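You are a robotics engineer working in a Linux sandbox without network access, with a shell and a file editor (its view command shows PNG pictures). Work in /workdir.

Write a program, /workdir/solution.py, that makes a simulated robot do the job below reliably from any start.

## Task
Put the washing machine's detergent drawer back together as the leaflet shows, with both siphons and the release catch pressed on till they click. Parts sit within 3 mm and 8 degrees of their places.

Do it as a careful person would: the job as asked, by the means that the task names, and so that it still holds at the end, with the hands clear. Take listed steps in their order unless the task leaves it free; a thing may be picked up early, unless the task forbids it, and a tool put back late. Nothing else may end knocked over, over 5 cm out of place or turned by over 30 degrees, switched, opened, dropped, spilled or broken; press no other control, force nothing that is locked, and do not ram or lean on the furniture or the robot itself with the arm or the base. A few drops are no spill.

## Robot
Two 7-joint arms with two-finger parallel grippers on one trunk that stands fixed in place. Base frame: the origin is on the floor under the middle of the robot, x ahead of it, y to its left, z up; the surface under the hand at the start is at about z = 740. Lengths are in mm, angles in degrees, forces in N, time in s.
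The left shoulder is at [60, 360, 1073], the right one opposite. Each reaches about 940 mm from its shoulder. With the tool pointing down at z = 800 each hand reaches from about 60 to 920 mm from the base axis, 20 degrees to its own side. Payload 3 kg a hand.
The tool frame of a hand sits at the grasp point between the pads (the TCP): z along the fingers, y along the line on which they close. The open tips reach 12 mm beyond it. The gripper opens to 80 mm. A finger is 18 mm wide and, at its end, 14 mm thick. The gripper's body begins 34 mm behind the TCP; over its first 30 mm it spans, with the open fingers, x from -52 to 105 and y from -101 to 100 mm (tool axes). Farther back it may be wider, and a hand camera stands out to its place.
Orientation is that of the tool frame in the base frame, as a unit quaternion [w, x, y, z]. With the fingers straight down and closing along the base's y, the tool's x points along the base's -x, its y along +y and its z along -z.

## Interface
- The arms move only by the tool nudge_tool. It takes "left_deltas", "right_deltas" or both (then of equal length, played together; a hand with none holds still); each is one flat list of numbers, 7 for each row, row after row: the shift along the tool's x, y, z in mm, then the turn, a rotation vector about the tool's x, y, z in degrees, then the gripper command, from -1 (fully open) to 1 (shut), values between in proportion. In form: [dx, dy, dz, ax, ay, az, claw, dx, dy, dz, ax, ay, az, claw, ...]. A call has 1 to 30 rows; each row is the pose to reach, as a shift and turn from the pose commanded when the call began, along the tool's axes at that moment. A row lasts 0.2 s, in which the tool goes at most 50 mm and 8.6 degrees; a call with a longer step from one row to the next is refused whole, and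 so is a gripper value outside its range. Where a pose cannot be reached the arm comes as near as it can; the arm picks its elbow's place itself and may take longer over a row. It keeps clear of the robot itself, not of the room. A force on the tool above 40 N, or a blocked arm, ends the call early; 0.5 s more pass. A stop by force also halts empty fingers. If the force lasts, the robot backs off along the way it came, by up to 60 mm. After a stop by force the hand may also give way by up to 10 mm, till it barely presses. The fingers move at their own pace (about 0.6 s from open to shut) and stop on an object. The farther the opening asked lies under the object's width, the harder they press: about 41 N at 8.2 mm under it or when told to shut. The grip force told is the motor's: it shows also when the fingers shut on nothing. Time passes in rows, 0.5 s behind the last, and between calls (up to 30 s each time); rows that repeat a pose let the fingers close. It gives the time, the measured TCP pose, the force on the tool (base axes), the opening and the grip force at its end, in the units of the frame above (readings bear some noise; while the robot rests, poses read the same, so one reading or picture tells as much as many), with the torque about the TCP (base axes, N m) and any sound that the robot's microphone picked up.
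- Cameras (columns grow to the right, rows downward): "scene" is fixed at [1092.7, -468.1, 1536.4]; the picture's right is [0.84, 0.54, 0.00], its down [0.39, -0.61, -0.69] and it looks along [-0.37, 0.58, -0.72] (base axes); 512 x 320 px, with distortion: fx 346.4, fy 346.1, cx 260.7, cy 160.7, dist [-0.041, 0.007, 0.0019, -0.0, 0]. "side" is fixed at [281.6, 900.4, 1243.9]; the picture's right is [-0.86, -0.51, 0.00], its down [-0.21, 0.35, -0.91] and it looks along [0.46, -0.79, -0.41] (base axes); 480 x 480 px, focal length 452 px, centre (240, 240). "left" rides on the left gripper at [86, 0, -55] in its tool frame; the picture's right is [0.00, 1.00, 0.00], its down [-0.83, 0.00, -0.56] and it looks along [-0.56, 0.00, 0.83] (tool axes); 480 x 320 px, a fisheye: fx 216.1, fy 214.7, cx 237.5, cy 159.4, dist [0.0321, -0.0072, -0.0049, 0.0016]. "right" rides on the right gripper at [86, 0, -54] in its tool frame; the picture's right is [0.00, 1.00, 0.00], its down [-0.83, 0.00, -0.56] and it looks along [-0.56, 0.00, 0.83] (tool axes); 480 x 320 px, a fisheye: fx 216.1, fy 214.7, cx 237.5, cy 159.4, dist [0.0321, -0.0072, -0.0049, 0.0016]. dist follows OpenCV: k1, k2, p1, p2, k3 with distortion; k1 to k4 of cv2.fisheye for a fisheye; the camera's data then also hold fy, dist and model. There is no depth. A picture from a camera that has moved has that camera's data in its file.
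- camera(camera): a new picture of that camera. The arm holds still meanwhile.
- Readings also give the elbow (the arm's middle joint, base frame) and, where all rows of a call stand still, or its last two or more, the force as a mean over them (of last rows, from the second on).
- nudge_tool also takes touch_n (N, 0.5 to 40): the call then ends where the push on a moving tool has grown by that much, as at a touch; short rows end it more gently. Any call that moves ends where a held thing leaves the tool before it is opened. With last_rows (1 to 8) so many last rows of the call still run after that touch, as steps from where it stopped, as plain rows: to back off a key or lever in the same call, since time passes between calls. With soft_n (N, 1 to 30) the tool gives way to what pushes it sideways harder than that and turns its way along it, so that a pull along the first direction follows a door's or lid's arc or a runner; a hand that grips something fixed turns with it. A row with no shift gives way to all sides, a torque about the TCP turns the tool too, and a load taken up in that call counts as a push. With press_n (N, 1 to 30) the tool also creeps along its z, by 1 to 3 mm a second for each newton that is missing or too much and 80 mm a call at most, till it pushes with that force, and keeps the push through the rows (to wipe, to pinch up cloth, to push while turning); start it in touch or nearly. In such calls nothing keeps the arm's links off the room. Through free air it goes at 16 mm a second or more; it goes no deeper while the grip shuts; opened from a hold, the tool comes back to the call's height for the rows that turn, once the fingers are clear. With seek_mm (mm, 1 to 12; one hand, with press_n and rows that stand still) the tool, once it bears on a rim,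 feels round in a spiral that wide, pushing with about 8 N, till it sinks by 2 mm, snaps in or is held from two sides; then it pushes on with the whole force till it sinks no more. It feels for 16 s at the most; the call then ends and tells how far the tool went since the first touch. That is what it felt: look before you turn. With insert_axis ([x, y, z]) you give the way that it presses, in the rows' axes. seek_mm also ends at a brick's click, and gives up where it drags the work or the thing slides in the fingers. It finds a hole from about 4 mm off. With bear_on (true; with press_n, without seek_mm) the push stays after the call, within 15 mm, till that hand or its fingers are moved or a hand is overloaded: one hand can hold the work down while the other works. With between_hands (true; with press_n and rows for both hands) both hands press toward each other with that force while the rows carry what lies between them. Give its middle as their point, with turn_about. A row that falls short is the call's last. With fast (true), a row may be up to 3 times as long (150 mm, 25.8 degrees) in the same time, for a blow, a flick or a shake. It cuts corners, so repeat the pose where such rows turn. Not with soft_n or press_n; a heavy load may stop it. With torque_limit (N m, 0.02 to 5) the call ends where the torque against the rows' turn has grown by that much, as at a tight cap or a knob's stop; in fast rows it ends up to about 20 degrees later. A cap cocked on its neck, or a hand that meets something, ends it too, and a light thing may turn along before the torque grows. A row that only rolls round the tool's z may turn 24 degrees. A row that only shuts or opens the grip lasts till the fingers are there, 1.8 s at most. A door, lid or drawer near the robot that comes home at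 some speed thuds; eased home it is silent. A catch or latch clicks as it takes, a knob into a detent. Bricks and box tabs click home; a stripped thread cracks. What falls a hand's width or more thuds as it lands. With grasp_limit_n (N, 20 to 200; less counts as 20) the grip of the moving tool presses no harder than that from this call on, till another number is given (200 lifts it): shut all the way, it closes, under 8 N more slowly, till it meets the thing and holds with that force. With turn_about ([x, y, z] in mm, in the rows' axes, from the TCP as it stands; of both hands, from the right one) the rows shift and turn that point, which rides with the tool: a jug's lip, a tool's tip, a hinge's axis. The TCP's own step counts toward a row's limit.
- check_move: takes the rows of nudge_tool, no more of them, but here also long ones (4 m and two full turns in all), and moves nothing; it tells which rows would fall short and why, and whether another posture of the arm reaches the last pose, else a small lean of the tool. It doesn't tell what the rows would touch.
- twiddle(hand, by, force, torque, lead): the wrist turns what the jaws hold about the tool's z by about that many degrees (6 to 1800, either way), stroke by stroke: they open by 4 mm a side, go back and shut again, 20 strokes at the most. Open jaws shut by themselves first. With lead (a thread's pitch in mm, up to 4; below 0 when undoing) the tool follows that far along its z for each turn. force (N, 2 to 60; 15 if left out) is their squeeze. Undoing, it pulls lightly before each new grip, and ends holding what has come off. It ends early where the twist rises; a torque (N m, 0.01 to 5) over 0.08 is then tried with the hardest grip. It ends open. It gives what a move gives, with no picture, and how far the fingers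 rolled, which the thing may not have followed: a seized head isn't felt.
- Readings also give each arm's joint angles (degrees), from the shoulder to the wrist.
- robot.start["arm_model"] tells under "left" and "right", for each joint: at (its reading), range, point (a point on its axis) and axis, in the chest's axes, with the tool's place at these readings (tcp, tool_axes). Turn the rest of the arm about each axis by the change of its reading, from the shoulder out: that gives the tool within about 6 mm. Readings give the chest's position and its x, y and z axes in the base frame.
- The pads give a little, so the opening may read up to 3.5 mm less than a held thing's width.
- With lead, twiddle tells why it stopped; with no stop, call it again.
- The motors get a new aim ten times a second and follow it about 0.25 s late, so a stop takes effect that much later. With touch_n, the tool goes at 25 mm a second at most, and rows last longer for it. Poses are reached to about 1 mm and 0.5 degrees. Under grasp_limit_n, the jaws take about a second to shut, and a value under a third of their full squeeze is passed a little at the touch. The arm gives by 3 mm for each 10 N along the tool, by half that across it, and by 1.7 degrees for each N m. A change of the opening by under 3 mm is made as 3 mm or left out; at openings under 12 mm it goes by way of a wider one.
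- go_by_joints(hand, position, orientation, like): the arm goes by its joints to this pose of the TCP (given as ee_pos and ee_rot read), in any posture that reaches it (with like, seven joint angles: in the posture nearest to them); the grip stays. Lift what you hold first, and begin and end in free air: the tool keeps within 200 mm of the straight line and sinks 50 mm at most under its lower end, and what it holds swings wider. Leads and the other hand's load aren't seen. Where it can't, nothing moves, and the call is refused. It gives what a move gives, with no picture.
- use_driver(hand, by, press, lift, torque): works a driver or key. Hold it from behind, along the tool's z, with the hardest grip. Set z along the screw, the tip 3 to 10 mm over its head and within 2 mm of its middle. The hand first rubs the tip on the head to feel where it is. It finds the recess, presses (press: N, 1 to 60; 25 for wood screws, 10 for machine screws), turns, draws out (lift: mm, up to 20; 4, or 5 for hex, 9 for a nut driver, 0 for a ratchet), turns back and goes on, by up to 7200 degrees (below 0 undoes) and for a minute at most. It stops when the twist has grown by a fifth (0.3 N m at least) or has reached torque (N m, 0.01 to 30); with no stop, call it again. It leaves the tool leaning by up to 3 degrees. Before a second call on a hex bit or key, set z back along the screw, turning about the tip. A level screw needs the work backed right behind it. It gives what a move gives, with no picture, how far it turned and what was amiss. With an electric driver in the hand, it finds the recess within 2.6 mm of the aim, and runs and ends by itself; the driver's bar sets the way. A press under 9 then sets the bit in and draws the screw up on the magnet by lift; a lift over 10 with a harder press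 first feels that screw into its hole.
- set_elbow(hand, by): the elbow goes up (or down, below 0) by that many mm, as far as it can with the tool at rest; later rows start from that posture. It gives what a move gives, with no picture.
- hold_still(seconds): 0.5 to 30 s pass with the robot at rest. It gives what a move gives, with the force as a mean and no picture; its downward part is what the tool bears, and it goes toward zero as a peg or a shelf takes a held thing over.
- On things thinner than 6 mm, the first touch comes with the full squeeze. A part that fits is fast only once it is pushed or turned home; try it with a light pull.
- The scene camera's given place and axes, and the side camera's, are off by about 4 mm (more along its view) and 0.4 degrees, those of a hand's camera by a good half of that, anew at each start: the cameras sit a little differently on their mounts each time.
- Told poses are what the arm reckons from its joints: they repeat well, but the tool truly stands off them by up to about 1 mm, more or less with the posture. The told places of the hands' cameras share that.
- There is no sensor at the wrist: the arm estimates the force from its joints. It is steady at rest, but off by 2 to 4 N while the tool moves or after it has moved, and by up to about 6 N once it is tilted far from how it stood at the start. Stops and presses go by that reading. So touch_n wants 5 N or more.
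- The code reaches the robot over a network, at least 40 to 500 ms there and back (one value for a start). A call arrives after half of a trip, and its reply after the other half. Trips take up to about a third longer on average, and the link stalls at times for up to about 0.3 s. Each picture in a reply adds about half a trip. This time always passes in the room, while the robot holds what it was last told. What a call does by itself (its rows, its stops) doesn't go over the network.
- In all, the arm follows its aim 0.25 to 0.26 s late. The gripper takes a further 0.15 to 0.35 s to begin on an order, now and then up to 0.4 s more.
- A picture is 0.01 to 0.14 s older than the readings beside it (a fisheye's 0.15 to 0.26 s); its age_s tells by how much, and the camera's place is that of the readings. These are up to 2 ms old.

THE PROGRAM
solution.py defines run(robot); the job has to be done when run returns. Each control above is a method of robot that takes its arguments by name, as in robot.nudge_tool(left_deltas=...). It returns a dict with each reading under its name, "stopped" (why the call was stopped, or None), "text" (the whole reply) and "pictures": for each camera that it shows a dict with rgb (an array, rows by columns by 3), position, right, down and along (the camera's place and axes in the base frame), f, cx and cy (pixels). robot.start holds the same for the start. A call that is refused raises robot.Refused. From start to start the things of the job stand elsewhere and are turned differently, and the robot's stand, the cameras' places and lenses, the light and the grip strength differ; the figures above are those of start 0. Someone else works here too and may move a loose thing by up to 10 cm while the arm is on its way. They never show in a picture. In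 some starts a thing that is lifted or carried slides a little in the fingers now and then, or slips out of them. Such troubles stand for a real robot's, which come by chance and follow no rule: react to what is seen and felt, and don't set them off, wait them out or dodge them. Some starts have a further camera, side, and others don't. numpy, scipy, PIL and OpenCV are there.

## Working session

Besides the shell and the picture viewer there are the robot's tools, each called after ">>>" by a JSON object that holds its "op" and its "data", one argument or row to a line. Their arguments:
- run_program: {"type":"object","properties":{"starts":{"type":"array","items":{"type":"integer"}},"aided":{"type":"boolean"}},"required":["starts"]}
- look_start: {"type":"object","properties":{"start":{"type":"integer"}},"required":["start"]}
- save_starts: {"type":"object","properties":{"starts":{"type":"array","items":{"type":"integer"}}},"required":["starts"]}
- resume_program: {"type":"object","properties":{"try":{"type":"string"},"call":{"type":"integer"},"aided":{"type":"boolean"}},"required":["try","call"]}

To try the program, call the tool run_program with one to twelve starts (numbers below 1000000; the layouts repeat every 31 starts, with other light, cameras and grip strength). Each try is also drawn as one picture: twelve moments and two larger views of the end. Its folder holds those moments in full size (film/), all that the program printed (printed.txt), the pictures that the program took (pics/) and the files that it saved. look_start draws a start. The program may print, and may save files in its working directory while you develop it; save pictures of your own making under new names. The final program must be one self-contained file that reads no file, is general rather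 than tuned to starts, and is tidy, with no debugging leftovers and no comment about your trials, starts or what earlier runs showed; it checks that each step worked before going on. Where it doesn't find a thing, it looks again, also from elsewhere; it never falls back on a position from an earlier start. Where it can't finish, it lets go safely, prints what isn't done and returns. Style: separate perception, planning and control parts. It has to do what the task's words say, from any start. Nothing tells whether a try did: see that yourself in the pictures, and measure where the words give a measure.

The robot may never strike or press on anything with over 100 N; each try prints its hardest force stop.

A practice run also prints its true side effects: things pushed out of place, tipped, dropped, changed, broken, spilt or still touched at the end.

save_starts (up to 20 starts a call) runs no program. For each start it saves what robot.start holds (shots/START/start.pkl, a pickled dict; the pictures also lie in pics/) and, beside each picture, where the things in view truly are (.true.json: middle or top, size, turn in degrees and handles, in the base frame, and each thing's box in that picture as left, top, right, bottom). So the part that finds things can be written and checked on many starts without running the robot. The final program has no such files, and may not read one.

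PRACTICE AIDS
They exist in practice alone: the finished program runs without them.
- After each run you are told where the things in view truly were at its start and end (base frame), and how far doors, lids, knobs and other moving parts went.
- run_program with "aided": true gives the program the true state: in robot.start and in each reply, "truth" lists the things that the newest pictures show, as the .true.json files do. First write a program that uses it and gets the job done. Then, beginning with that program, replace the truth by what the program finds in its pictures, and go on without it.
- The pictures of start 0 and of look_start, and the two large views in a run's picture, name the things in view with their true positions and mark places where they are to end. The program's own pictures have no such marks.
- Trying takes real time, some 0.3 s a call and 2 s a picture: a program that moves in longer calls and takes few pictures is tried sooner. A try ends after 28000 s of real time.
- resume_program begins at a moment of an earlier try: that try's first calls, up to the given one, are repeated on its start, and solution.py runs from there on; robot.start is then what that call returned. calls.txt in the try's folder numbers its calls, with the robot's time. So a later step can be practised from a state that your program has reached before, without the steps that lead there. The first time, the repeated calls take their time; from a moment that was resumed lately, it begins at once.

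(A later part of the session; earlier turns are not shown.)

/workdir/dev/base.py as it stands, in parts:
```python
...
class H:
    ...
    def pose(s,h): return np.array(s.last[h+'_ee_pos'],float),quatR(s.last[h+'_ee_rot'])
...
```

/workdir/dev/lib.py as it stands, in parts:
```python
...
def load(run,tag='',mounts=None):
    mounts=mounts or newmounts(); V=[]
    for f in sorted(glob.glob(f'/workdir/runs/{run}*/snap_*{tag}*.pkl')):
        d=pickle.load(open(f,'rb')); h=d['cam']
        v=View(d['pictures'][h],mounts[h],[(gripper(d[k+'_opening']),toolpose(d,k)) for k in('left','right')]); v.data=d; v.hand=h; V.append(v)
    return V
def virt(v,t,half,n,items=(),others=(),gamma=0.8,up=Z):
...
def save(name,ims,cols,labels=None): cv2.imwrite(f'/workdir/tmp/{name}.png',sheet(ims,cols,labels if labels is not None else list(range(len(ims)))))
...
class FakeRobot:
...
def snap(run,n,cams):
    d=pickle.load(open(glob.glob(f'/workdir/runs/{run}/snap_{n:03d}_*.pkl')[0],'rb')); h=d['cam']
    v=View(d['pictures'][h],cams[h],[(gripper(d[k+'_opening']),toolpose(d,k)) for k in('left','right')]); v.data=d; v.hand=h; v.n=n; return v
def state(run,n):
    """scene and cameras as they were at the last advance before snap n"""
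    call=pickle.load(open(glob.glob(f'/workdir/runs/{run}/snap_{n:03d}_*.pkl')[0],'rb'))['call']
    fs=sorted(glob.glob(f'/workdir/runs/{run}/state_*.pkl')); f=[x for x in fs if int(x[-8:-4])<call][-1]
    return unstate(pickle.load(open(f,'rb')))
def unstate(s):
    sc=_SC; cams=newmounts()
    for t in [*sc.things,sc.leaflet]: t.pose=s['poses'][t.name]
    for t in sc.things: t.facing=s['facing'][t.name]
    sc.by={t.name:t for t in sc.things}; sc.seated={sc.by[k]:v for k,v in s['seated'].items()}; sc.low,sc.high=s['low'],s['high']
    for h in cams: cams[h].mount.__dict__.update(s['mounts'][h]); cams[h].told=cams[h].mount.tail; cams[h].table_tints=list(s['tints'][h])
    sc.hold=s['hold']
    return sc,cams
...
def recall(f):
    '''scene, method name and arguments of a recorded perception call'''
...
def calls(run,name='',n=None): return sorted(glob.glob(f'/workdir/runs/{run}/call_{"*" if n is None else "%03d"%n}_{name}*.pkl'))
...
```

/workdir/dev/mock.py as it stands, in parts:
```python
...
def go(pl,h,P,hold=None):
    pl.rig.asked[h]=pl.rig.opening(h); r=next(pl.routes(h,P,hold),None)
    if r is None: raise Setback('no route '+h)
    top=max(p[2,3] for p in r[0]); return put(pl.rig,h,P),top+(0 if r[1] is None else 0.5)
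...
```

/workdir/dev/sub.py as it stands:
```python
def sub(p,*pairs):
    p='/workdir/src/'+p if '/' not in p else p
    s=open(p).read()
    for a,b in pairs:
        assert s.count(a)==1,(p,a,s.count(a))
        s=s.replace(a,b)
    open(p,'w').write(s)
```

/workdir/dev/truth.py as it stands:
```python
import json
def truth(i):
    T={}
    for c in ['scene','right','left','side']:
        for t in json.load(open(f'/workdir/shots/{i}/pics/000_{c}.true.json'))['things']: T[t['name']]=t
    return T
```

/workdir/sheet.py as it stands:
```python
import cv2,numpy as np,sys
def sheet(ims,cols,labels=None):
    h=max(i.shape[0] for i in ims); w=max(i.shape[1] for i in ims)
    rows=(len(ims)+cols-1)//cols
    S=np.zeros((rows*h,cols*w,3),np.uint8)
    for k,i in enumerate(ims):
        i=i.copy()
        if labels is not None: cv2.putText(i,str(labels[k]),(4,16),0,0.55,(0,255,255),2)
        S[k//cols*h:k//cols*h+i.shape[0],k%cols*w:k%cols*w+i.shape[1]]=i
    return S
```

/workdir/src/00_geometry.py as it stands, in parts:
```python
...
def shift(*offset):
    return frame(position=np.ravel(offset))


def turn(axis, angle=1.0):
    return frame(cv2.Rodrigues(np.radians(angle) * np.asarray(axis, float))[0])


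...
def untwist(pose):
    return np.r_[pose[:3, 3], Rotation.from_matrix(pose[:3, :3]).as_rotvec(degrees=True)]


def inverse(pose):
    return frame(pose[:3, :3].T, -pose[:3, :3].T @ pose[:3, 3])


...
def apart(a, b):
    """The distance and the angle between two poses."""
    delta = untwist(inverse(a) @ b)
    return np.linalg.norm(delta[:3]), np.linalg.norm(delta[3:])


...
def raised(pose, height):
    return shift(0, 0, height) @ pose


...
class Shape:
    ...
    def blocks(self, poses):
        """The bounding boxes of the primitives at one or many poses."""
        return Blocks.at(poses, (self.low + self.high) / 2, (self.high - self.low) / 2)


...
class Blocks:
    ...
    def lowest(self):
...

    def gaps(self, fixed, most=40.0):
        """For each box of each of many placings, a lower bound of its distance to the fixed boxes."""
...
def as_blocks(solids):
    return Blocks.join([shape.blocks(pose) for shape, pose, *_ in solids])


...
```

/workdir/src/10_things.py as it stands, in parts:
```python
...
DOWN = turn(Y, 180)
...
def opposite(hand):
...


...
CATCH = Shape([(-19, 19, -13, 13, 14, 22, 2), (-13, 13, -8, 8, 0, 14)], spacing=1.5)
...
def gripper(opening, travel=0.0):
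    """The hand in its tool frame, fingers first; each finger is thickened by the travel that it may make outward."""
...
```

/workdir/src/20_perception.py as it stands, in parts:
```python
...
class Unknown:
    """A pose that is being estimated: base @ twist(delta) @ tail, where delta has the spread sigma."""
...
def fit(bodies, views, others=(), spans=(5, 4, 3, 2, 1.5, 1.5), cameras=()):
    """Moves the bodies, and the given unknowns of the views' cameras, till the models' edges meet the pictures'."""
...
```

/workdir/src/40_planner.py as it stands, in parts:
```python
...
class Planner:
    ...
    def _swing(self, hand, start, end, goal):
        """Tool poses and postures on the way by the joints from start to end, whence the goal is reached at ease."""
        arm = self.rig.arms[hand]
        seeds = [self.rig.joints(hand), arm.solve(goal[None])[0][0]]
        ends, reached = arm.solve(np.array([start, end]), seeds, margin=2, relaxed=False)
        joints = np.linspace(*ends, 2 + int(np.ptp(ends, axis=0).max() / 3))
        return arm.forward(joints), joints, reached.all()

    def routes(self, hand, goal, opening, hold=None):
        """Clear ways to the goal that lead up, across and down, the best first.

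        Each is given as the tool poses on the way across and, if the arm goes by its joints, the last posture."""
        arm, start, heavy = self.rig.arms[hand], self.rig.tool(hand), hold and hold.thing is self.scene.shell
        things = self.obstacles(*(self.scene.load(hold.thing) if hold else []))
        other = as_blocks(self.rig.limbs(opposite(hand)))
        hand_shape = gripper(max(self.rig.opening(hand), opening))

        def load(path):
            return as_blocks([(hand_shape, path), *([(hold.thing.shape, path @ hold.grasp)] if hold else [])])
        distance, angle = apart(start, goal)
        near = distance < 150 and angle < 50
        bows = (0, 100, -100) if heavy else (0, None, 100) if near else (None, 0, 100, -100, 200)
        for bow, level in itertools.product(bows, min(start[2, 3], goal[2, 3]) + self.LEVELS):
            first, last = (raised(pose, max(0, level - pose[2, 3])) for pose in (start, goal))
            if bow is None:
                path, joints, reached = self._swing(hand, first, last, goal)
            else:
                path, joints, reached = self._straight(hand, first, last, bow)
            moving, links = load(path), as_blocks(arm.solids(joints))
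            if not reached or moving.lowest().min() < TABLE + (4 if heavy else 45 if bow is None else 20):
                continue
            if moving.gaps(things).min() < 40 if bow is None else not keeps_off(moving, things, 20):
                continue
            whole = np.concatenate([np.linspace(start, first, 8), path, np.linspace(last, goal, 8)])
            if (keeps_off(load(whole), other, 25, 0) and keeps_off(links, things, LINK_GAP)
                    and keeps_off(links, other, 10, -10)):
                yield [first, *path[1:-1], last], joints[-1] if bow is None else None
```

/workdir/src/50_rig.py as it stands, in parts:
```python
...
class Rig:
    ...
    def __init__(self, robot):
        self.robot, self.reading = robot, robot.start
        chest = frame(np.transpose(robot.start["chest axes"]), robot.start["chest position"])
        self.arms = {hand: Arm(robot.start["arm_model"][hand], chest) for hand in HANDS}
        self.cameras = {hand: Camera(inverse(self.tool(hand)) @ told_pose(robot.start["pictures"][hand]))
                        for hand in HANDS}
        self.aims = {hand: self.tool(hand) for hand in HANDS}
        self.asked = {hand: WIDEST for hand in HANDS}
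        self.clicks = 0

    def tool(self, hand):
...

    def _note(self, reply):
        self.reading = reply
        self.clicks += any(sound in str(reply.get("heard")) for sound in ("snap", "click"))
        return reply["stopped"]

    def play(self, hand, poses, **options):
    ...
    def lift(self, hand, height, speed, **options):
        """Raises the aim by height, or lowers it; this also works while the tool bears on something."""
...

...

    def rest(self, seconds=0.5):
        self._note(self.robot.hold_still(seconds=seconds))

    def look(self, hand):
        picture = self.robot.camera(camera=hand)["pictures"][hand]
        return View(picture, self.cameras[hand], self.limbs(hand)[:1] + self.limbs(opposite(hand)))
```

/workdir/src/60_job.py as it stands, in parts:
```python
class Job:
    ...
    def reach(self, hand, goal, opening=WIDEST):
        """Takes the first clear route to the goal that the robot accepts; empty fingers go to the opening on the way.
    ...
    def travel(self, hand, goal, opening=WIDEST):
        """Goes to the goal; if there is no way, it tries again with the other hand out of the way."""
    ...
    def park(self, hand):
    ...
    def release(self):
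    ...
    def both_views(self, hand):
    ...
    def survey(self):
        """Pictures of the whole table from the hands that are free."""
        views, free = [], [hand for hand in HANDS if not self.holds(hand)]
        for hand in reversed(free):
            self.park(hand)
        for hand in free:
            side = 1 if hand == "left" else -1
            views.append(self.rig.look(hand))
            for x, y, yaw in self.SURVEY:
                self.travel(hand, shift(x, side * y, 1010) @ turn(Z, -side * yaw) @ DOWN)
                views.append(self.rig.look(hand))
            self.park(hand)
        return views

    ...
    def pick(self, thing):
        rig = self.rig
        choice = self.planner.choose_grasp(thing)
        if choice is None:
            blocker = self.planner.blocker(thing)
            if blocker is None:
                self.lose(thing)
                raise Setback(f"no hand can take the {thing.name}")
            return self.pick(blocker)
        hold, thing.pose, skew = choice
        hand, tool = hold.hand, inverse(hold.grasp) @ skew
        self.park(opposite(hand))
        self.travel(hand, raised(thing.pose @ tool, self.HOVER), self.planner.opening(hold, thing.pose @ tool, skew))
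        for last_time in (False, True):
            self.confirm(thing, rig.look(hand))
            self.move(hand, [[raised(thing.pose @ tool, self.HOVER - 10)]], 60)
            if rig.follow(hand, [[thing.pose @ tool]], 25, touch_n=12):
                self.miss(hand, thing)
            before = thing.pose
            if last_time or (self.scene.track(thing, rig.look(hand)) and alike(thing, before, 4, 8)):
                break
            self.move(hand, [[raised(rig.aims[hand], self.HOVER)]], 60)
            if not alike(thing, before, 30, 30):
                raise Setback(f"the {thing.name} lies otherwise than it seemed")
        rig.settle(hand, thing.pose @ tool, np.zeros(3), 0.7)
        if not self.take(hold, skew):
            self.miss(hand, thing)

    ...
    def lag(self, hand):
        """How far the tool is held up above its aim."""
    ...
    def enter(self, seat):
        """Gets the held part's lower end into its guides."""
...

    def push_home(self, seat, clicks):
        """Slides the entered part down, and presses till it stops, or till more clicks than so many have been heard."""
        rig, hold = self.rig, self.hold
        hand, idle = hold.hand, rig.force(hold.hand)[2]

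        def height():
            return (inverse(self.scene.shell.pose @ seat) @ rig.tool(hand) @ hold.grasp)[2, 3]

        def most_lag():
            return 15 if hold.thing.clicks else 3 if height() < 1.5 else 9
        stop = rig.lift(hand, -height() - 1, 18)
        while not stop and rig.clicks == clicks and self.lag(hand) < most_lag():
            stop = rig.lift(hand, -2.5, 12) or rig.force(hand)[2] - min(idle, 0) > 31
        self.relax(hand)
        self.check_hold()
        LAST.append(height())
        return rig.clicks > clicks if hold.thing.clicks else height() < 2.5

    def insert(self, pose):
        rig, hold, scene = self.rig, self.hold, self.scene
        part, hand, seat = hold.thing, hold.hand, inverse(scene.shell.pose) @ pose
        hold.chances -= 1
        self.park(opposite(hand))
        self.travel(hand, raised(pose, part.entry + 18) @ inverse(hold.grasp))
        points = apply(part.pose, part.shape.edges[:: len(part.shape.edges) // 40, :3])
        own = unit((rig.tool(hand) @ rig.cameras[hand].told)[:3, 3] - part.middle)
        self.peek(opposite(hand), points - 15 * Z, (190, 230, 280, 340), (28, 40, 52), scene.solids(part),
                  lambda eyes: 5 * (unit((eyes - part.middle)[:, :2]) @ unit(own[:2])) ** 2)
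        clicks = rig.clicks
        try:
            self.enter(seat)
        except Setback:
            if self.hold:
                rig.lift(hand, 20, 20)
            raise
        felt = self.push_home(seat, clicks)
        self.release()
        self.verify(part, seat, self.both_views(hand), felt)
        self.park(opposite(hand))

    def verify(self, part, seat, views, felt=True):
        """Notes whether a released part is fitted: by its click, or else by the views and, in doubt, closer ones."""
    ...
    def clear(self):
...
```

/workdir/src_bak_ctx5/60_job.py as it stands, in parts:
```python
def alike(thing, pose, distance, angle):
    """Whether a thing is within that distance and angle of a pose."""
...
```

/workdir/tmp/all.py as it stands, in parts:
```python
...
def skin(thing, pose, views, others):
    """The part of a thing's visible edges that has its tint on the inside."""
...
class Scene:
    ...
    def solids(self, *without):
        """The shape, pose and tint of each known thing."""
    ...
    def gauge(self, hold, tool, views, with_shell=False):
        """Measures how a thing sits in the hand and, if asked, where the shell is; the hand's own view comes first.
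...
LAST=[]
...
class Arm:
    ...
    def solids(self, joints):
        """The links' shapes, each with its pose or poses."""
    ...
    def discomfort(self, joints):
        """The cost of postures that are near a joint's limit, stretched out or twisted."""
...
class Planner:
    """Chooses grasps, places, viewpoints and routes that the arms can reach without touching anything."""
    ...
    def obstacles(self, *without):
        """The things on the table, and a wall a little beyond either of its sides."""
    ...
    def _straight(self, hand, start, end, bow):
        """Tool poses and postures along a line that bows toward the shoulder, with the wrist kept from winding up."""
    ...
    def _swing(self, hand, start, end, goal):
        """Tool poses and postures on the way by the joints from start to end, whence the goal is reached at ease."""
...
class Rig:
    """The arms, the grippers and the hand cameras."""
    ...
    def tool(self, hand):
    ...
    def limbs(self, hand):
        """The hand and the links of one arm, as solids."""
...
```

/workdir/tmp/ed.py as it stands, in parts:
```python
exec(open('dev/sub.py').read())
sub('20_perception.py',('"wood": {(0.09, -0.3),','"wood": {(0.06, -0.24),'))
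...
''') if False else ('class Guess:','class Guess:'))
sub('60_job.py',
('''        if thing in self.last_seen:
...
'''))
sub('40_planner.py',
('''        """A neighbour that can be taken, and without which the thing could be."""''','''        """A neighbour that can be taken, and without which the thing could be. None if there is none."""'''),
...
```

```bash
cd /workdir && cat > dev/t74.py <<'E'
exec(open('/workdir/dev/lib.py').read())
run='026_start306'
sc,cams=state(run,87)
ims=[]
for n in (87,88,98,99,103,104):
    v=snap(run,n,cams); ims.append(virt(v,(570,18,760),(110,80),500))
    for t in v.data.get('truth',[]):
        if 'sieve' in t['name'] and n==87: print(t)
save('a',ims,3)
E
python dev/t74.py; cat src/20_perception.py
```

```text
{'name': 'fluff sieve', 'centre': [566.0, 18.0, 760.0], 'size': [12.0, 45.0, 57.0], 'yaw': -177.0, 'tilt': 90, 'foot_top_z': [741.0, 780.0]}
# ======================================================================================
# Perception
# ======================================================================================

class Unknown:
    """A pose that is being estimated: base @ twist(delta) @ tail, where delta has the spread sigma."""

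    def __init__(self, base, sigma, tail=np.eye(4), shape=None):
        self.base, self.sigma, self.tail, self.shape = base, np.array(sigma, float), tail, shape
        self.delta = np.zeros(6)
        self.support = self.count = 0
        self.spread = self.sigma

    @property
    def quality(self):
        """The part of the shape's visible edges that the last fit found in the pictures."""
        return self.support / (self.count + 5)

    @property
    def pivot(self):
        return self.base @ twist(self.delta)

    @property
    def pose(self):
        return self.pivot @ self.tail


def told_pose(picture):
    axes = Rotation.from_matrix(np.column_stack([picture[k] for k in ("right", "down", "along")]))
    return frame(axes.as_matrix(), picture["position"])


class Camera:
    """A hand's camera: its told and its estimated place on the tool, and how the table's colour looks to it."""

    def __init__(self, told):
        self.told = told
        self.mount = Unknown(np.eye(4), (3, 3, 3, 0.3, 0.3, 0.3), told)
        self.table_tints = []

    def calibrate(self, views):
        """Finds the camera's place from the open fingers, which alone stay sharp in the mean of its views."""
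        mean = np.mean([view.rgb for view in views], 0).astype(np.uint8)
        blend, starts = View({**views[0].picture, "rgb": mean}, Camera(self.told), []), []
        for offset in itertools.product(range(-4, 5, 2), range(-4, 5, 2), range(-8, 9, 4)):
            starts.append(Unknown(blend.own.base, self.mount.sigma, shape=OPEN_FINGERS))
            starts[-1].delta[:3] = self.told[:3, :3] @ offset
            fit(starts[-1:], [blend], spans=(5, 3, 2, 1.5))
        fingers = max(starts, key=lambda start: start.quality)
        LAST.append((fingers.quality, fingers.delta.round(2)))
        if fingers.quality > 0.45:
            self.mount = Unknown(inverse(twist(fingers.delta)), (0.1, 0.1, 0.1, 0.12, 0.2, 0.2), self.told)


class View:
    """A picture of a hand's fisheye camera."""
    FIELD = np.radians(61)
    ARM_ERROR = (1, 1, 1, 0.1, 0.1, 0.1)
    # By how many pixels blur and shading may make a thing's whole contour seem wider or narrower.
    HALO = 0.6
    # Log ratios of red to green and of blue to green, less those of the table.
    # Glare and shade make the two blues, and wood, yellow and orange, run into one another.
    TINTS = {"table": {(0, 0)}, "pale": {(-0.21, 0.24)}, "green": {(-0.72, -0.28)}, "purple": {(0.18, 0.72)},
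             "sky": {(-0.48, 0.39), (-0.53, 0.56)}, "blue": {(-0.53, 0.56), (-0.85, 0.72)},
             "wood": {(0.06, -0.24), (0.13, -0.5), (-0.08, -0.38)},
             "warm": {(0.13, -0.5), (-0.08, -0.38), (0.38, -0.32), (0.02, -0.9), (0.33, -0.8)}}

    def __init__(self, picture, camera, limbs):
        self.own = Unknown(told_pose(picture) @ inverse(camera.told), self.ARM_ERROR)
        self.picture, self.camera, self.limbs, self.rgb = picture, camera, limbs, picture["rgb"]
        self.focal = np.array([picture["f"], picture["fy"]])
        self.centre = np.array([picture["cx"], picture["cy"]])
        self.lens = np.r_[np.array(picture["dist"])[::-1], 1]
        smooth = cv2.GaussianBlur(self.rgb.astype(np.float32) / 255, (0, 0), 0.6)
        self.lab = cv2.cvtColor(smooth, cv2.COLOR_RGB2Lab)
        logs = np.log(smooth + 0.03)
        self.tints = logs[..., ::2] - logs[..., 1:2]
        self._shares = None
        self._note_table_tint()

    def _note_table_tint(self):
        points = level_grid((700, 0, TABLE), (250, 450), 20).reshape(-1, 3)
        tints = sample(self.tints, self.project(points[None])[0])[0][self.sees(points)]
        brown = tints[tints[:, 0] - tints[:, 1] > 0.25]
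        if len(brown) > 100:
            self.camera.table_tints.append(np.median(brown, 0))

    def share(self, tint):
        """For each pixel, how likely it is to show that tint rather than another."""
        if self._shares is None:
            tints = self.tints - np.median(self.camera.table_tints or [(0.22, -0.3)], 0).astype(np.float32)
            shades = list(set.union(*self.TINTS.values()))
            merits = np.array([-((tints - np.float32(shade)) ** 2).sum(2) / 0.025 for shade in shades])
            weights = np.exp(merits - merits.max(0))
            shares = dict(zip(shades, 255 * weights / weights.sum(0)))
            self._shares = {name: sum(shares[shade] for shade in own).astype(np.uint8)
                            for name, own in self.TINTS.items()}
        return self._shares[tint]

    @property
    def eye(self):
        return self.pose[:3, 3]

    @property
    def pose(self):
        return self.own.pose @ self.camera.mount.pose

    def project(self, points):
        """The pixels of points, and whether they lie in the picture."""
        local = apply(inverse(self.pose), points)
        radius = np.hypot(local[..., 0], local[..., 1]) + 1e-9
        angle = np.arctan2(radius, local[..., 2])
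        bent = angle * np.polyval(self.lens, angle ** 2)
        pixels = self.centre + self.focal * local[..., :2] * (bent / radius)[..., None]
        inside = (pixels > 3) & (pixels < np.array(self.rgb.shape[1::-1]) - 4)
        return pixels, (angle < self.FIELD) & inside.all(-1)

    def sees(self, points, others=(), margin=1.5):
        """Which points are in the picture and hidden neither by the robot nor by the other solids."""
        seen = self.project(points)[1]
        seen[seen] = unhidden(points[seen], self.eye, (*self.limbs, *others), margin)
        return seen

    def find_edges(self, points, tangent, across, span):
        """How many pixels across each model edge the picture's edge lies, and how clear it is."""
        scale = np.linalg.norm(points - self.eye, axis=1, keepdims=True) / self.focal[0]
        pixel, normal, side = self.project(np.stack([points, points + across * scale, points + tangent * scale]))[0]
        steps = np.arange(-span - 1, span + 1.01, 0.5)
        lines = pixel[:, None] + steps[:, None] * (normal - pixel)[:, None]
        profile = sum(sample(self.lab, lines + k * (side - pixel)[:, None]) for k in (-1, 0, 1)) / 3
        slope = np.linalg.norm(profile[:, 2:] - profile[:, :-2], axis=2)
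        left, peak, right = slope[:, :-2], slope[:, 1:-1], slope[:, 2:]
        merit = np.sqrt(peak) * np.exp(-(steps[2:-2] / span) ** 2) * ((peak > left) & (peak >= right))
        rows, best = np.arange(len(points)), merit.argmax(1)
        left, peak, right = left[rows, best], peak[rows, best], right[rows, best]
        offset = steps[2:-2][best] + 0.25 * np.clip((right - left) / (2 * peak - left - right + 1e-6), -1, 1)
        faint = (profile[..., 0].mean(1) / 14).clip(1.3, 3)
        return offset, (merit.max(1) > 0) * peak ** 2 / (peak ** 2 + faint ** 2), scale


def sample(image, pixels):
    return cv2.remap(image, pixels.astype(np.float32), None, cv2.INTER_LINEAR, borderMode=cv2.BORDER_REPLICATE)


def level_grid(centre, half, cell):
    """A level grid of points around centre; x grows with the column and y with the row."""
    columns, rows = (np.arange(-n, n + 1) * cell for n in np.round(np.broadcast_to(half, 2) / cell).astype(int))
    return np.stack([*np.meshgrid(columns, rows), np.zeros((len(rows), len(columns)))], -1) + centre


def edge_terms(body, view, others, span):
    """The offsets of a body's visible edges in a view, their clarity, their derivatives by the body's pose
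    and by the view's, and which of them are contours."""
    pose = body.pose
    points, tangent, across, contour, index = body.shape.outline(apply(inverse(pose), view.eye))
    points, tangent, across = apply(pose, points), tangent @ pose[:3, :3].T, across @ pose[:3, :3].T
    seen = view.sees(points, others)
    if not seen.any():
        return None
    points, tangent, across = points[seen], tangent[seen], across[seen]
    offset, clarity, scale = view.find_edges(points, tangent, across, span)
    clarity *= np.where(contour[seen] | (body.shape.edges[index[seen], 12] == 0), 1, 0.15)

    def derivative(about):
        moment = np.radians(np.cross(points - about[:3, 3], across))
        return np.c_[across @ about[:3, :3], moment @ about[:3, :3]] / scale
    return offset, clarity, derivative(body.pivot), -derivative(view.own.pivot), contour[seen]


def fit(bodies, views, others=(), spans=(5, 4, 3, 2, 1.5, 1.5), cameras=()):
    """Moves the bodies, and the given unknowns of the views' cameras, till the models' edges meet the pictures'."""
    unknowns = [*bodies, *cameras]
    slot = {id(u): slice(6 * k, 6 * k + 6) for k, u in enumerate(unknowns)}
    prior = np.concatenate([u.sigma for u in unknowns]) ** -2
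    for span in spans:
        matrix, pull = np.diag(prior), -prior * np.concatenate([u.delta for u in unknowns])
        for body in bodies:
            body.support = body.count = 0
            around = [*others, *((b.shape, b.pose) for b in bodies if b is not body)]
            for view in views:
                terms = edge_terms(body, view, around, span)
                if terms is None:
                    continue
                offset, clarity, by_body, by_camera, contour = terms
                jacobian = np.zeros((len(offset), len(prior)))
                for unknown, block in ((body, by_body), (view.own, by_camera), (view.camera.mount, by_camera)):
                    if id(unknown) in slot:
                        jacobian[:, slot[id(unknown)]] = block
                rest = offset
                for _ in range(2):
                    weights = clarity / (1 + (rest / (0.5 * span)) ** 2) ** 2
                    halo = weights * contour / (weights @ contour + View.HALO ** -2)
                    rest = offset - contour * (halo @ offset).clip(-View.HALO, View.HALO)
                weighted = jacobian.T * weights
                weighted -= np.outer(weighted @ contour, halo)
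                matrix += weighted @ jacobian
                pull += weighted @ offset
                body.support += clarity @ np.exp(-rest ** 2)
                body.count += len(offset)
        covariance = np.linalg.inv(matrix)
        step = covariance @ pull
        for unknown in unknowns:
            unknown.delta = unknown.delta + step[slot[id(unknown)]]
            unknown.spread = np.sqrt(np.diag(covariance)[slot[id(unknown)]])
```

View /workdir/tmp/a.png

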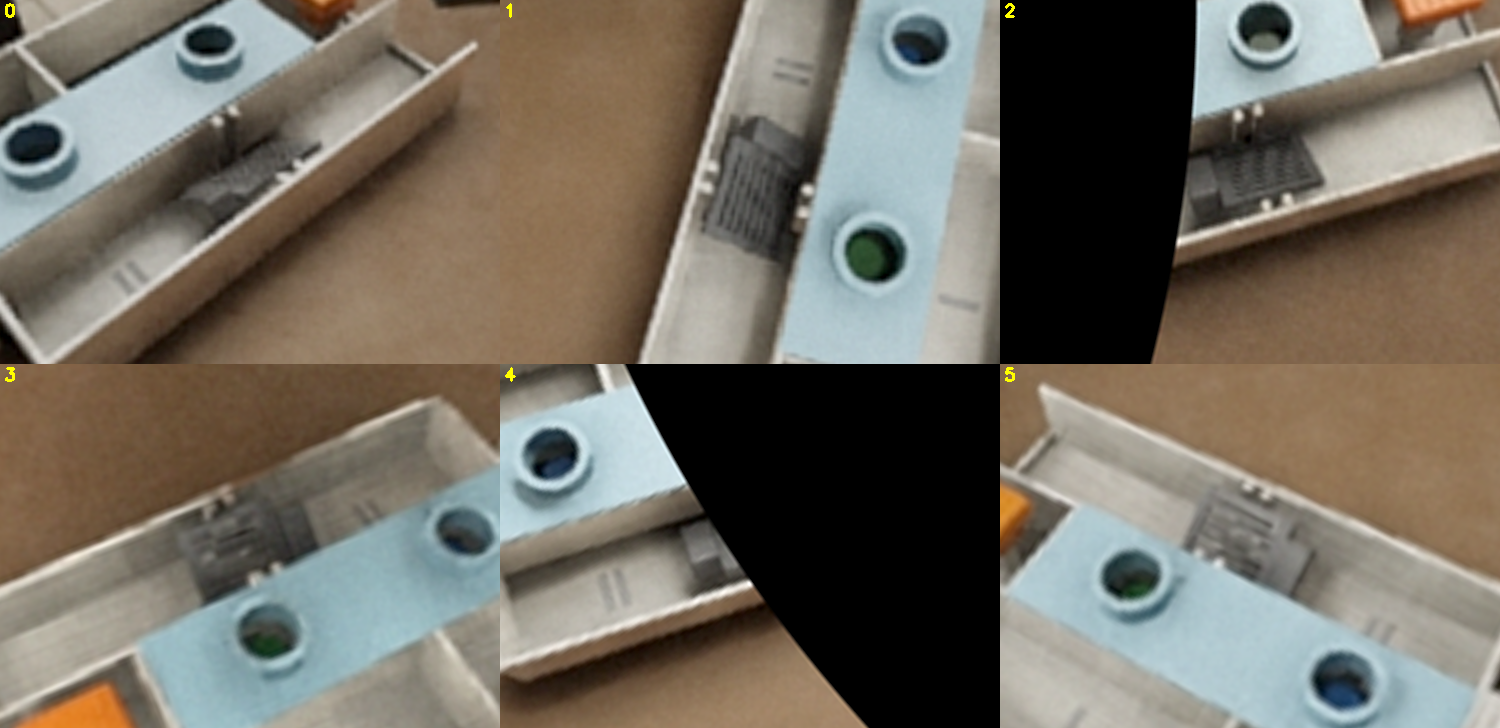

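```bash
cd /workdir && grep -c "^-- push_home" runs/0{19,2}*/log.txt | awk -F: '{s+=$2} END {print s" pushes"}'; grep -H "^-- push_home.*False" runs/0{1[3-9],2}*/log.txt | cut -c1-150; echo; grep -h "heard" runs/02*/log.txt | sed 's/.*heard: //' | cut -d' ' -f1-2 | sort | uniq -c | sort -rn | head
cat > dev/t75.py <<'E'
exec(open('/workdir/dev/lib.py').read())
def planner(run,n,statefile=None):
    """planner with the robot as at snap n"""
    sc,cams=state(run,n) if statefile is None else unstate(pickle.load(open(statefile,'rb')))
    i=int(run.split('start')[1]); rig=Rig(FakeRobot(i)); d=snap(run,n,cams).data; rig.reading=d
    return Planner(rig,sc),rig,sc
if __name__=='__main__':
    run='026_start306'
    p,rig,sc=planner(run,234,sorted(glob.glob(f'runs/{run}/state_*'))[-1])
    rig.reading['right_ee_pos']=[399.8,-430.1,1040.2]; rig.reading['right_ee_rot']=[0,0,1,0]; rig.reading['right_joint angles']=[-11,-34,-1,156,-1,58,-11]
    arm=rig.arms['left']; print(rig.joints('left'),arm.limits.T,rig.tool('left'))
    start,goal=rig.tool('left'),p.PARKING['left']; things=p.obstacles(); other=as_blocks(rig.limbs('right'))
    for bow in (None,0,100):
      for level in min(start[2,3],goal[2,3])+p.LEVELS[::3]:
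        first,last=(raised(q,max(0,level-q[2,3])) for q in (start,goal))
        path,joints,reached=p._swing('left',first,last,goal) if bow is None else p._straight('left',first,last,bow)
        mv=gripper(80).blocks(path); links=as_blocks(arm.solids(joints))
        print(bow,round(level),reached,joints[0].round(),joints[-1].round(),'low',mv.lowest().min().round(),'gap',mv.gaps(things).min().round(),links.gaps(things).min().round(),mv.gaps(other).min().round(),links.gaps(other).min().round())
E
python dev/t75.py
```

```text
584 pushes
runs/014_start62/log.txt:-- push_home ([-133.3 0.0 -0.0 y-0.0 t0.0]) -> False (2.14)  0.0s
runs/014_start63/log.txt:-- push_home ([-133.3 -0.0 0.0 y0.0 t0.0]) -> False (2.28)  0.0s
runs/014_start69/log.txt:-- push_home ([-133.3 0.0 0.0 y-0.0 t0.0]) -> False (3.10)  0.0s
runs/016_start74/log.txt:-- push_home ([94.0 0.0 28.0 y180.0 t0.0]) -> False (0.69)  0.0s
runs/016_start85/log.txt:-- push_home ([-0.0 -49.0 3.7 y-0.0 t0.0]) -> False (30.76)  0.0s
runs/017_start97/log.txt:-- push_home ([94.0 0.0 28.0 y0.0 t0.0] 2) -> False (-7.56)  0.0s
runs/018_start110/log.txt:-- push_home ([85.0 49.0 3.7 y180.0 t0.0] 3) -> False (3.42)  0.0s
runs/019_start104/log.txt:-- push_home ([0.0 -49.0 3.7 y180.0 t0.0] 3) -> False (9.13)  0.0s
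runs/021_start131/log.txt:-- push_home ([-133.7 0.0 1.0 y-0.0 t0.0] 3) -> False (2.66)  0.0s
runs/024_start234/log.txt:-- push_home ([85.0 49.0 3.7 y-0.0 t0.0] 3) -> False (3.02)  0.0s
runs/024_start265/log.txt:-- push_home ([85.0 49.0 3.7 y-0.0 t0.0] 3) -> False (5.43)  0.0s
runs/026_start304/log.txt:-- push_home ([94.0 0.0 28.0 y0.0 t0.0] 2) -> False (-1.05)  0.0s
runs/026_start306/log.txt:-- push_home ([0.0 -49.0 3.7 y-0.0 t0.0] 3) -> False (27.80)  0.0s
runs/026_start306/log.txt:-- push_home ([0.0 -49.0 3.7 y-0.0 t0.0] 3) -> False (23.73)  0.0s

    186 snap
     15 thud stopped
      5 thud
      1 thud stops
[ 128.    30.3  -65.   127.   164.9  -33.8 -140.6] [[-164.  -99. -164.    6. -164.  -33. -209.]
 [ 164.   99.  164.  174.  164.  179.  119.]] [[ -0.65   0.5    0.57 330.7 ]
 [  0.68   0.72   0.13  42.8 ]
 [ -0.35   0.48  -0.81 945.5 ]
 [  0.     0.     0.     1.  ]]
None 946 False [ 127.   29.  -63.  127.  162.  -31. -138.] [-11. -34.  -1. 156.  -0.  58. -11.] low 904.0 gap 40.0 40.0 40.0 40.0
None 996 False [ 135.   25.  -73.  125.  162.  -31. -143.] [-11. -34.  -1. 156.  -0.  58. -11.] low 947.0 gap 40.0 40.0 40.0 40.0
None 1076 False [ 149.   22.  -90.  119.  162.  -31. -151.] [-11. -37.  -0. 152.  -0.  64. -11.] low 1000.0 gap 40.0 40.0 40.0 40.0
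None 1196 False [ 162.   20. -107.  102.  162.  -31. -162.] [-11. -39.  -0. 136.  -0.  82. -11.] low 1131.0 gap 40.0 40.0 40.0 40.0
0 946 False [ 127.   29.  -63.  127.  162.  -31. -138.] [-11. -34.  -1. 156.  -0.  58. -11.] low 907.0 gap 40.0 40.0 40.0 40.0
0 996 False [ 135.   25.  -73.  125.  162.  -31. -143.] [-11. -34.  -1. 156.  -0.  58. -11.] low 957.0 gap 40.0 40.0 40.0 40.0
0 1076 False [ 149.   22.  -90.  119.  162.  -31. -151.] [-11. -37.  -1. 152.  -0.  64. -11.] low 1037.0 gap 40.0 40.0 40.0 40.0
0 1196 False [ 162.   20. -107.  102.  162.  -31. -162.] [-11. -39.  -1. 136.  -0.  82. -11.] low 1157.0 gap 40.0 40.0 40.0 40.0
100 946 False [ 127.   29.  -63.  127.  162.  -31. -138.] [-11. -34.  -1. 156.  -0.  58. -11.] low 907.0 gap 40.0 40.0 40.0 40.0
100 996 False [ 135.   25.  -73.  125.  162.  -31. -143.] [-11. -34.  -1. 156.  -0.  58. -11.] low 957.0 gap 40.0 40.0 40.0 40.0
100 1076 False [ 149.   22.  -90.  119.  162.  -31. -151.] [-11. -37.  -1. 152.  -0.  64. -11.] low 1037.0 gap 40.0 40.0 40.0 40.0
100 1196 False [ 162.   20. -107.  102.  162.  -31. -162.] [-11. -39.  -1. 136.  -0.  82. -11.] low 1157.0 gap 40.0 40.0 40.0 40.0
```

```bash
cd /workdir && cp -r src src_bak_ctx8 && python - <<'E'
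exec(open('dev/sub.py').read())
sub('50_rig.py',
("        self.clicks = 0\n","        self.clicked = False\n"),
('''    def _note(self, reply):
        self.reading = reply
        self.clicks += any(sound in str(reply.get("heard")) for sound in ("snap", "click"))
        return reply["stopped"]
''','''    def _listen(self, reply):
        self.clicked |= any(sound in str(reply.get("heard")) for sound in ("snap", "click"))
        return reply

    def _note(self, reply):
        self.reading = self._listen(reply)
        return reply["stopped"]
'''),
('''    def rest(self, seconds=0.5):
        self._note(self.robot.hold_still(seconds=seconds))

''',''),
('picture = self.robot.camera(camera=hand)["pictures"][hand]','picture = self._listen(self.robot.camera(camera=hand))["pictures"][hand]'))
sub('40_planner.py',
('''        joints = np.linspace(*ends, 2''','''        if apart(start, self.rig.tool(hand))[0] < 1:
            ends[0], reached[0] = seeds[0], True
        joints = np.linspace(*ends, 2'''),
("        near = distance < 150 and angle < 50\n","        near = distance < 150 and angle < 50 and arm.discomfort(self.rig.joints(hand)[None]) < 12\n"))
sub('60_job.py',
('''                self.travel(hand, shift(x, side * y, 1010) @ turn(Z, -side * yaw) @ DOWN)
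                views.append(self.rig.look(hand))
''','''                if self.reach(hand, shift(x, side * y, 1010) @ turn(Z, -side * yaw) @ DOWN):
                    views.append(self.rig.look(hand))
'''),
('''        hand, tool = hold.hand, inverse(hold.grasp) @ skew
''','''        hand, tool, rig.clicked = hold.hand, inverse(hold.grasp) @ skew, False
'''),
('''    def push_home(self, seat, clicks):
        """Slides the entered part down, and presses till it stops, or till more clicks than so many have been heard."""
''','''    def push_home(self, seat):
        """Slides the entered part down, and presses till it stops or clicks. Returns whether it went all the way."""
'''),
("while not stop and rig.clicks == clicks and self.lag(hand) < most_lag():","while not (stop or rig.clicked) and self.lag(hand) < most_lag():"),
("        return rig.clicks > clicks if hold.thing.clicks else height() < 2.5\n","        return height() < 2.5\n"),
('''    def insert(self, pose):
        rig, hold, scene = self.rig, self.hold, self.scene
        part, hand, seat = hold.thing, hold.hand, inverse(scene.shell.pose) @ pose
        hold.chances -= 1
        self.park(opposite(hand))
        self.travel(hand, raised(pose, part.entry + 18) @ inverse(hold.grasp))
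''','''    def approach(self, pose):
        """Takes the held part over its seat, and the other hand's camera to its side."""
        rig, hold, scene = self.rig, self.hold, self.scene
        part, hand = hold.thing, hold.hand
        self.park(opposite(hand))
        self.travel(hand, raised(pose, part.entry + 18) @ inverse(hold.grasp))
'''),
('''        clicks = rig.clicks
        try:
            self.enter(seat)
        except Setback:
            if self.hold:
                rig.lift(hand, 20, 20)
            raise
        felt = self.push_home(seat, clicks)
        self.release()
        self.verify(part, seat, self.both_views(hand), felt)
''','''
    def insert(self, pose):
        """Fits the held part; one that was nearly home may click as early as it is gripped, or as it is let go."""
        rig, hold = self.rig, self.hold
        part, hand, seat = hold.thing, hold.hand, inverse(self.scene.shell.pose) @ pose
        hold.chances -= 1
        if not (rig.clicked and alike(part, pose, 5, 15)):
            rig.clicked = False
            self.approach(pose)
            try:
                self.enter(seat)
            except Setback:
                if self.hold:
                    rig.lift(hand, 20, 20)
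                raise
        down = self.push_home(seat)
        self.release()
        views = self.both_views(hand)
        self.verify(part, seat, views, rig.clicked if part.clicks else down)
'''))
E
grep -n "rig.rest\|\.rest(\|\.clicks" src/*.py | cut -c1-140; for d in runs/02[0-6]*; do [ -f $d/log.txt ] && grep -c "heard: snap" $d/log.txt; done | sort | uniq -c
cat > dev/t76.py <<'E'
exec(open('/workdir/dev/lib.py').read())
ims=[]
for n in (58,60):
    sc,name,a=recall(calls('026_start304','gauge',n)[0]); hold,tool,V=a; LAST.clear(); g0=hold.grasp.copy()
    print(sc.gauge(*a,with_shell=True),LAST, V[0].truth['release catch'])
    P=hold.thing.pose; around=sc.solids(hold.thing)
    res=[]
    for sw in range(-18,19,3):
      best=None
      for dx in (-4,-2,0,2,4):
        for dz in (-2,0,2,4):
            b=Unknown(tool,(2,0.3,2,1,1,1),shift(dx,0,dz)@turn(Y,sw)@g0,CATCH); fit([b],V,around,(3,2,1.5,1.5))
            if best is None or b.quality>best.quality: best=b
      res.append(best); print(sw,round(best.quality,2),untwist(inverse(tool)@best.pose@inverse(g0)),skin(hold.thing,best.pose,V,around).round(2))
    B=max(res,key=lambda b:b.quality)
    for v in V: ims+=[virt(v,hold.thing.middle,40,360),virt(v,hold.thing.middle,40,360,[(CATCH,P)]),virt(v,hold.thing.middle,40,360,[(CATCH,B.pose)])]
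save('a',ims,6)
E
python dev/t76.py
```

```text
src/10_things.py:117:        self.entry, self.clicks, self.stands, self.reversal = entry, clicks, stands, reversal
src/27_scene.py:213:        quality, contrast = (0.27, -np.inf) if part.tint == "pale" or part.clicks else (0.42, 0.65)
src/60_job.py:320:            return 15 if hold.thing.clicks else 3 if height() < 1.5 else 9
src/60_job.py:357:        self.verify(part, seat, views, rig.clicked if part.clicks else down)
src/60_job.py:364:        if felt and not (seen or part.clicks):
src/60_job.py:366:        if felt if part.clicks else seen:
src/60_job.py:404:            if not part.clicks:
     62 3
True [(np.float64(0.3278030318447977), np.float64(0.3757424519401248), 179), ('climb', np.float64(0.41702145966941945), np.float64(0.41702145966941945)), [(np.float64(0.42), 180, array([-0.5, -0.1,  0.6, -0. , -0.9, -0.2]), array([0.3, 0.2, 0.3, 0.5, 0.7, 0.5])), (np.float64(0.66), 1086, array([-0.2,  1. ,  0. , -0. ,  0.1, -0.1]), array([0.1, 0.2, 0.2, 0.1, 0.1, 0.1])), array([ 0.4, -1.1,  0.6,  0. ,  0.1, -0. ])]] {'name': 'release catch', 'centre': [599.0, -56.0, 809.0], 'size': [38.0, 26.0, 22.0], 'yaw': 132.0, 'tilt': 12, 'foot_top_z': [796.0, 823.0]}
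-18 0.33 [  3.13  -0.14   0.78  -0.15 -18.2   -0.26] 0.6
-15 0.34 [  2.57  -0.15   1.38   0.23 -15.42  -0.15] 0.59
-12 0.35 [  1.71  -0.13   0.29   0.04 -12.3   -0.26] 0.61
-9 0.36 [ 1.7  -0.1   0.77  0.07 -8.32 -0.31] 0.64
-6 0.42 [ 1.67 -0.13  3.74  0.17 -4.66 -0.1 ] 0.54
-3 0.46 [ 1.16 -0.07  4.08 -0.15 -2.36 -0.08] 0.54
0 0.46 [ 0.38 -0.15  3.56  0.08  0.04 -0.55] 0.55
3 0.47 [-0.16 -0.1   4.28  0.03  2.51 -0.5 ] 0.55
6 0.41 [-0.45 -0.09  4.6   0.16  5.58 -0.57] 0.56
9 0.36 [-0.97 -0.1   4.85  0.02  8.64 -0.36] 0.56
12 0.35 [-2.49 -0.04  2.38  0.   11.63 -0.31] 0.67
15 0.34 [-2.7  -0.05  2.56 -0.03 14.82 -0.13] 0.67
18 0.32 [-4.55  0.04 -1.56  0.21 18.02 -0.25] 0.79
True [(np.float64(0.3065815598064642), np.float64(0.33401018487336026), 174), ('climb', np.float64(0.406167082215868), np.float64(0.4426016164276213)), [(np.float64(0.42), 172, array([ 0.1,  0.1, -0. , -0.1, -1.1, -0.1]), array([0.4, 0.2, 0.3, 0.5, 0.7, 0.5])), (np.float64(0.65), 1018, array([ 0.1, -0.2,  0.1, -0.1,  0. , -0. ]), array([0.2, 0.2, 0.2, 0.1, 0.1, 0.1])), array([ 0.2, -1.1,  0.6,  0. ,  0.1,  0. ])]] {'name': 'release catch', 'centre': [599.0, -56.0, 798.0], 'size': [38.0, 26.0, 22.0], 'yaw': 132.0, 'tilt': 12, 'foot_top_z': [784.0, 812.0]}
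-18 0.38 [  4.27  -0.04   2.09   0.27 -17.97  -0.21] 0.5
-15 0.36 [  3.29  -0.04   1.1    0.21 -14.75  -0.07] 0.54
-12 0.36 [  2.38   0.04   0.38   0.16 -11.91  -0.06] 0.53
-9 0.37 [ 3.   -0.02 -1.    0.15 -8.93  0.18] 0.69
-6 0.41 [ 2.02  0.02  0.12 -0.55 -5.82  0.13] 0.62
-3 0.43 [ 0.73  0.03 -0.48 -0.49 -2.86 -0.1 ] 0.63
0 0.43 [ 0.1   0.05 -0.08 -0.43 -0.79 -0.37] 0.61
3 0.41 [ 0.32  0.06  3.87 -0.02  2.83 -0.31] 0.55
6 0.37 [-0.06 -0.01  4.22  0.02  6.07 -0.  ] 0.54
9 0.36 [-0.59 -0.02  4.42  0.07  8.9   0.12] 0.53
12 0.34 [-0.99  0.01  4.71  0.01 11.58 -0.04] 0.53
15 0.32 [-2.62 -0.03  2.45  0.04 14.98 -0.24] 0.6
18 0.32 [-1.81 -0.09  1.41  0.05 18.41 -0.22] 0.63
```

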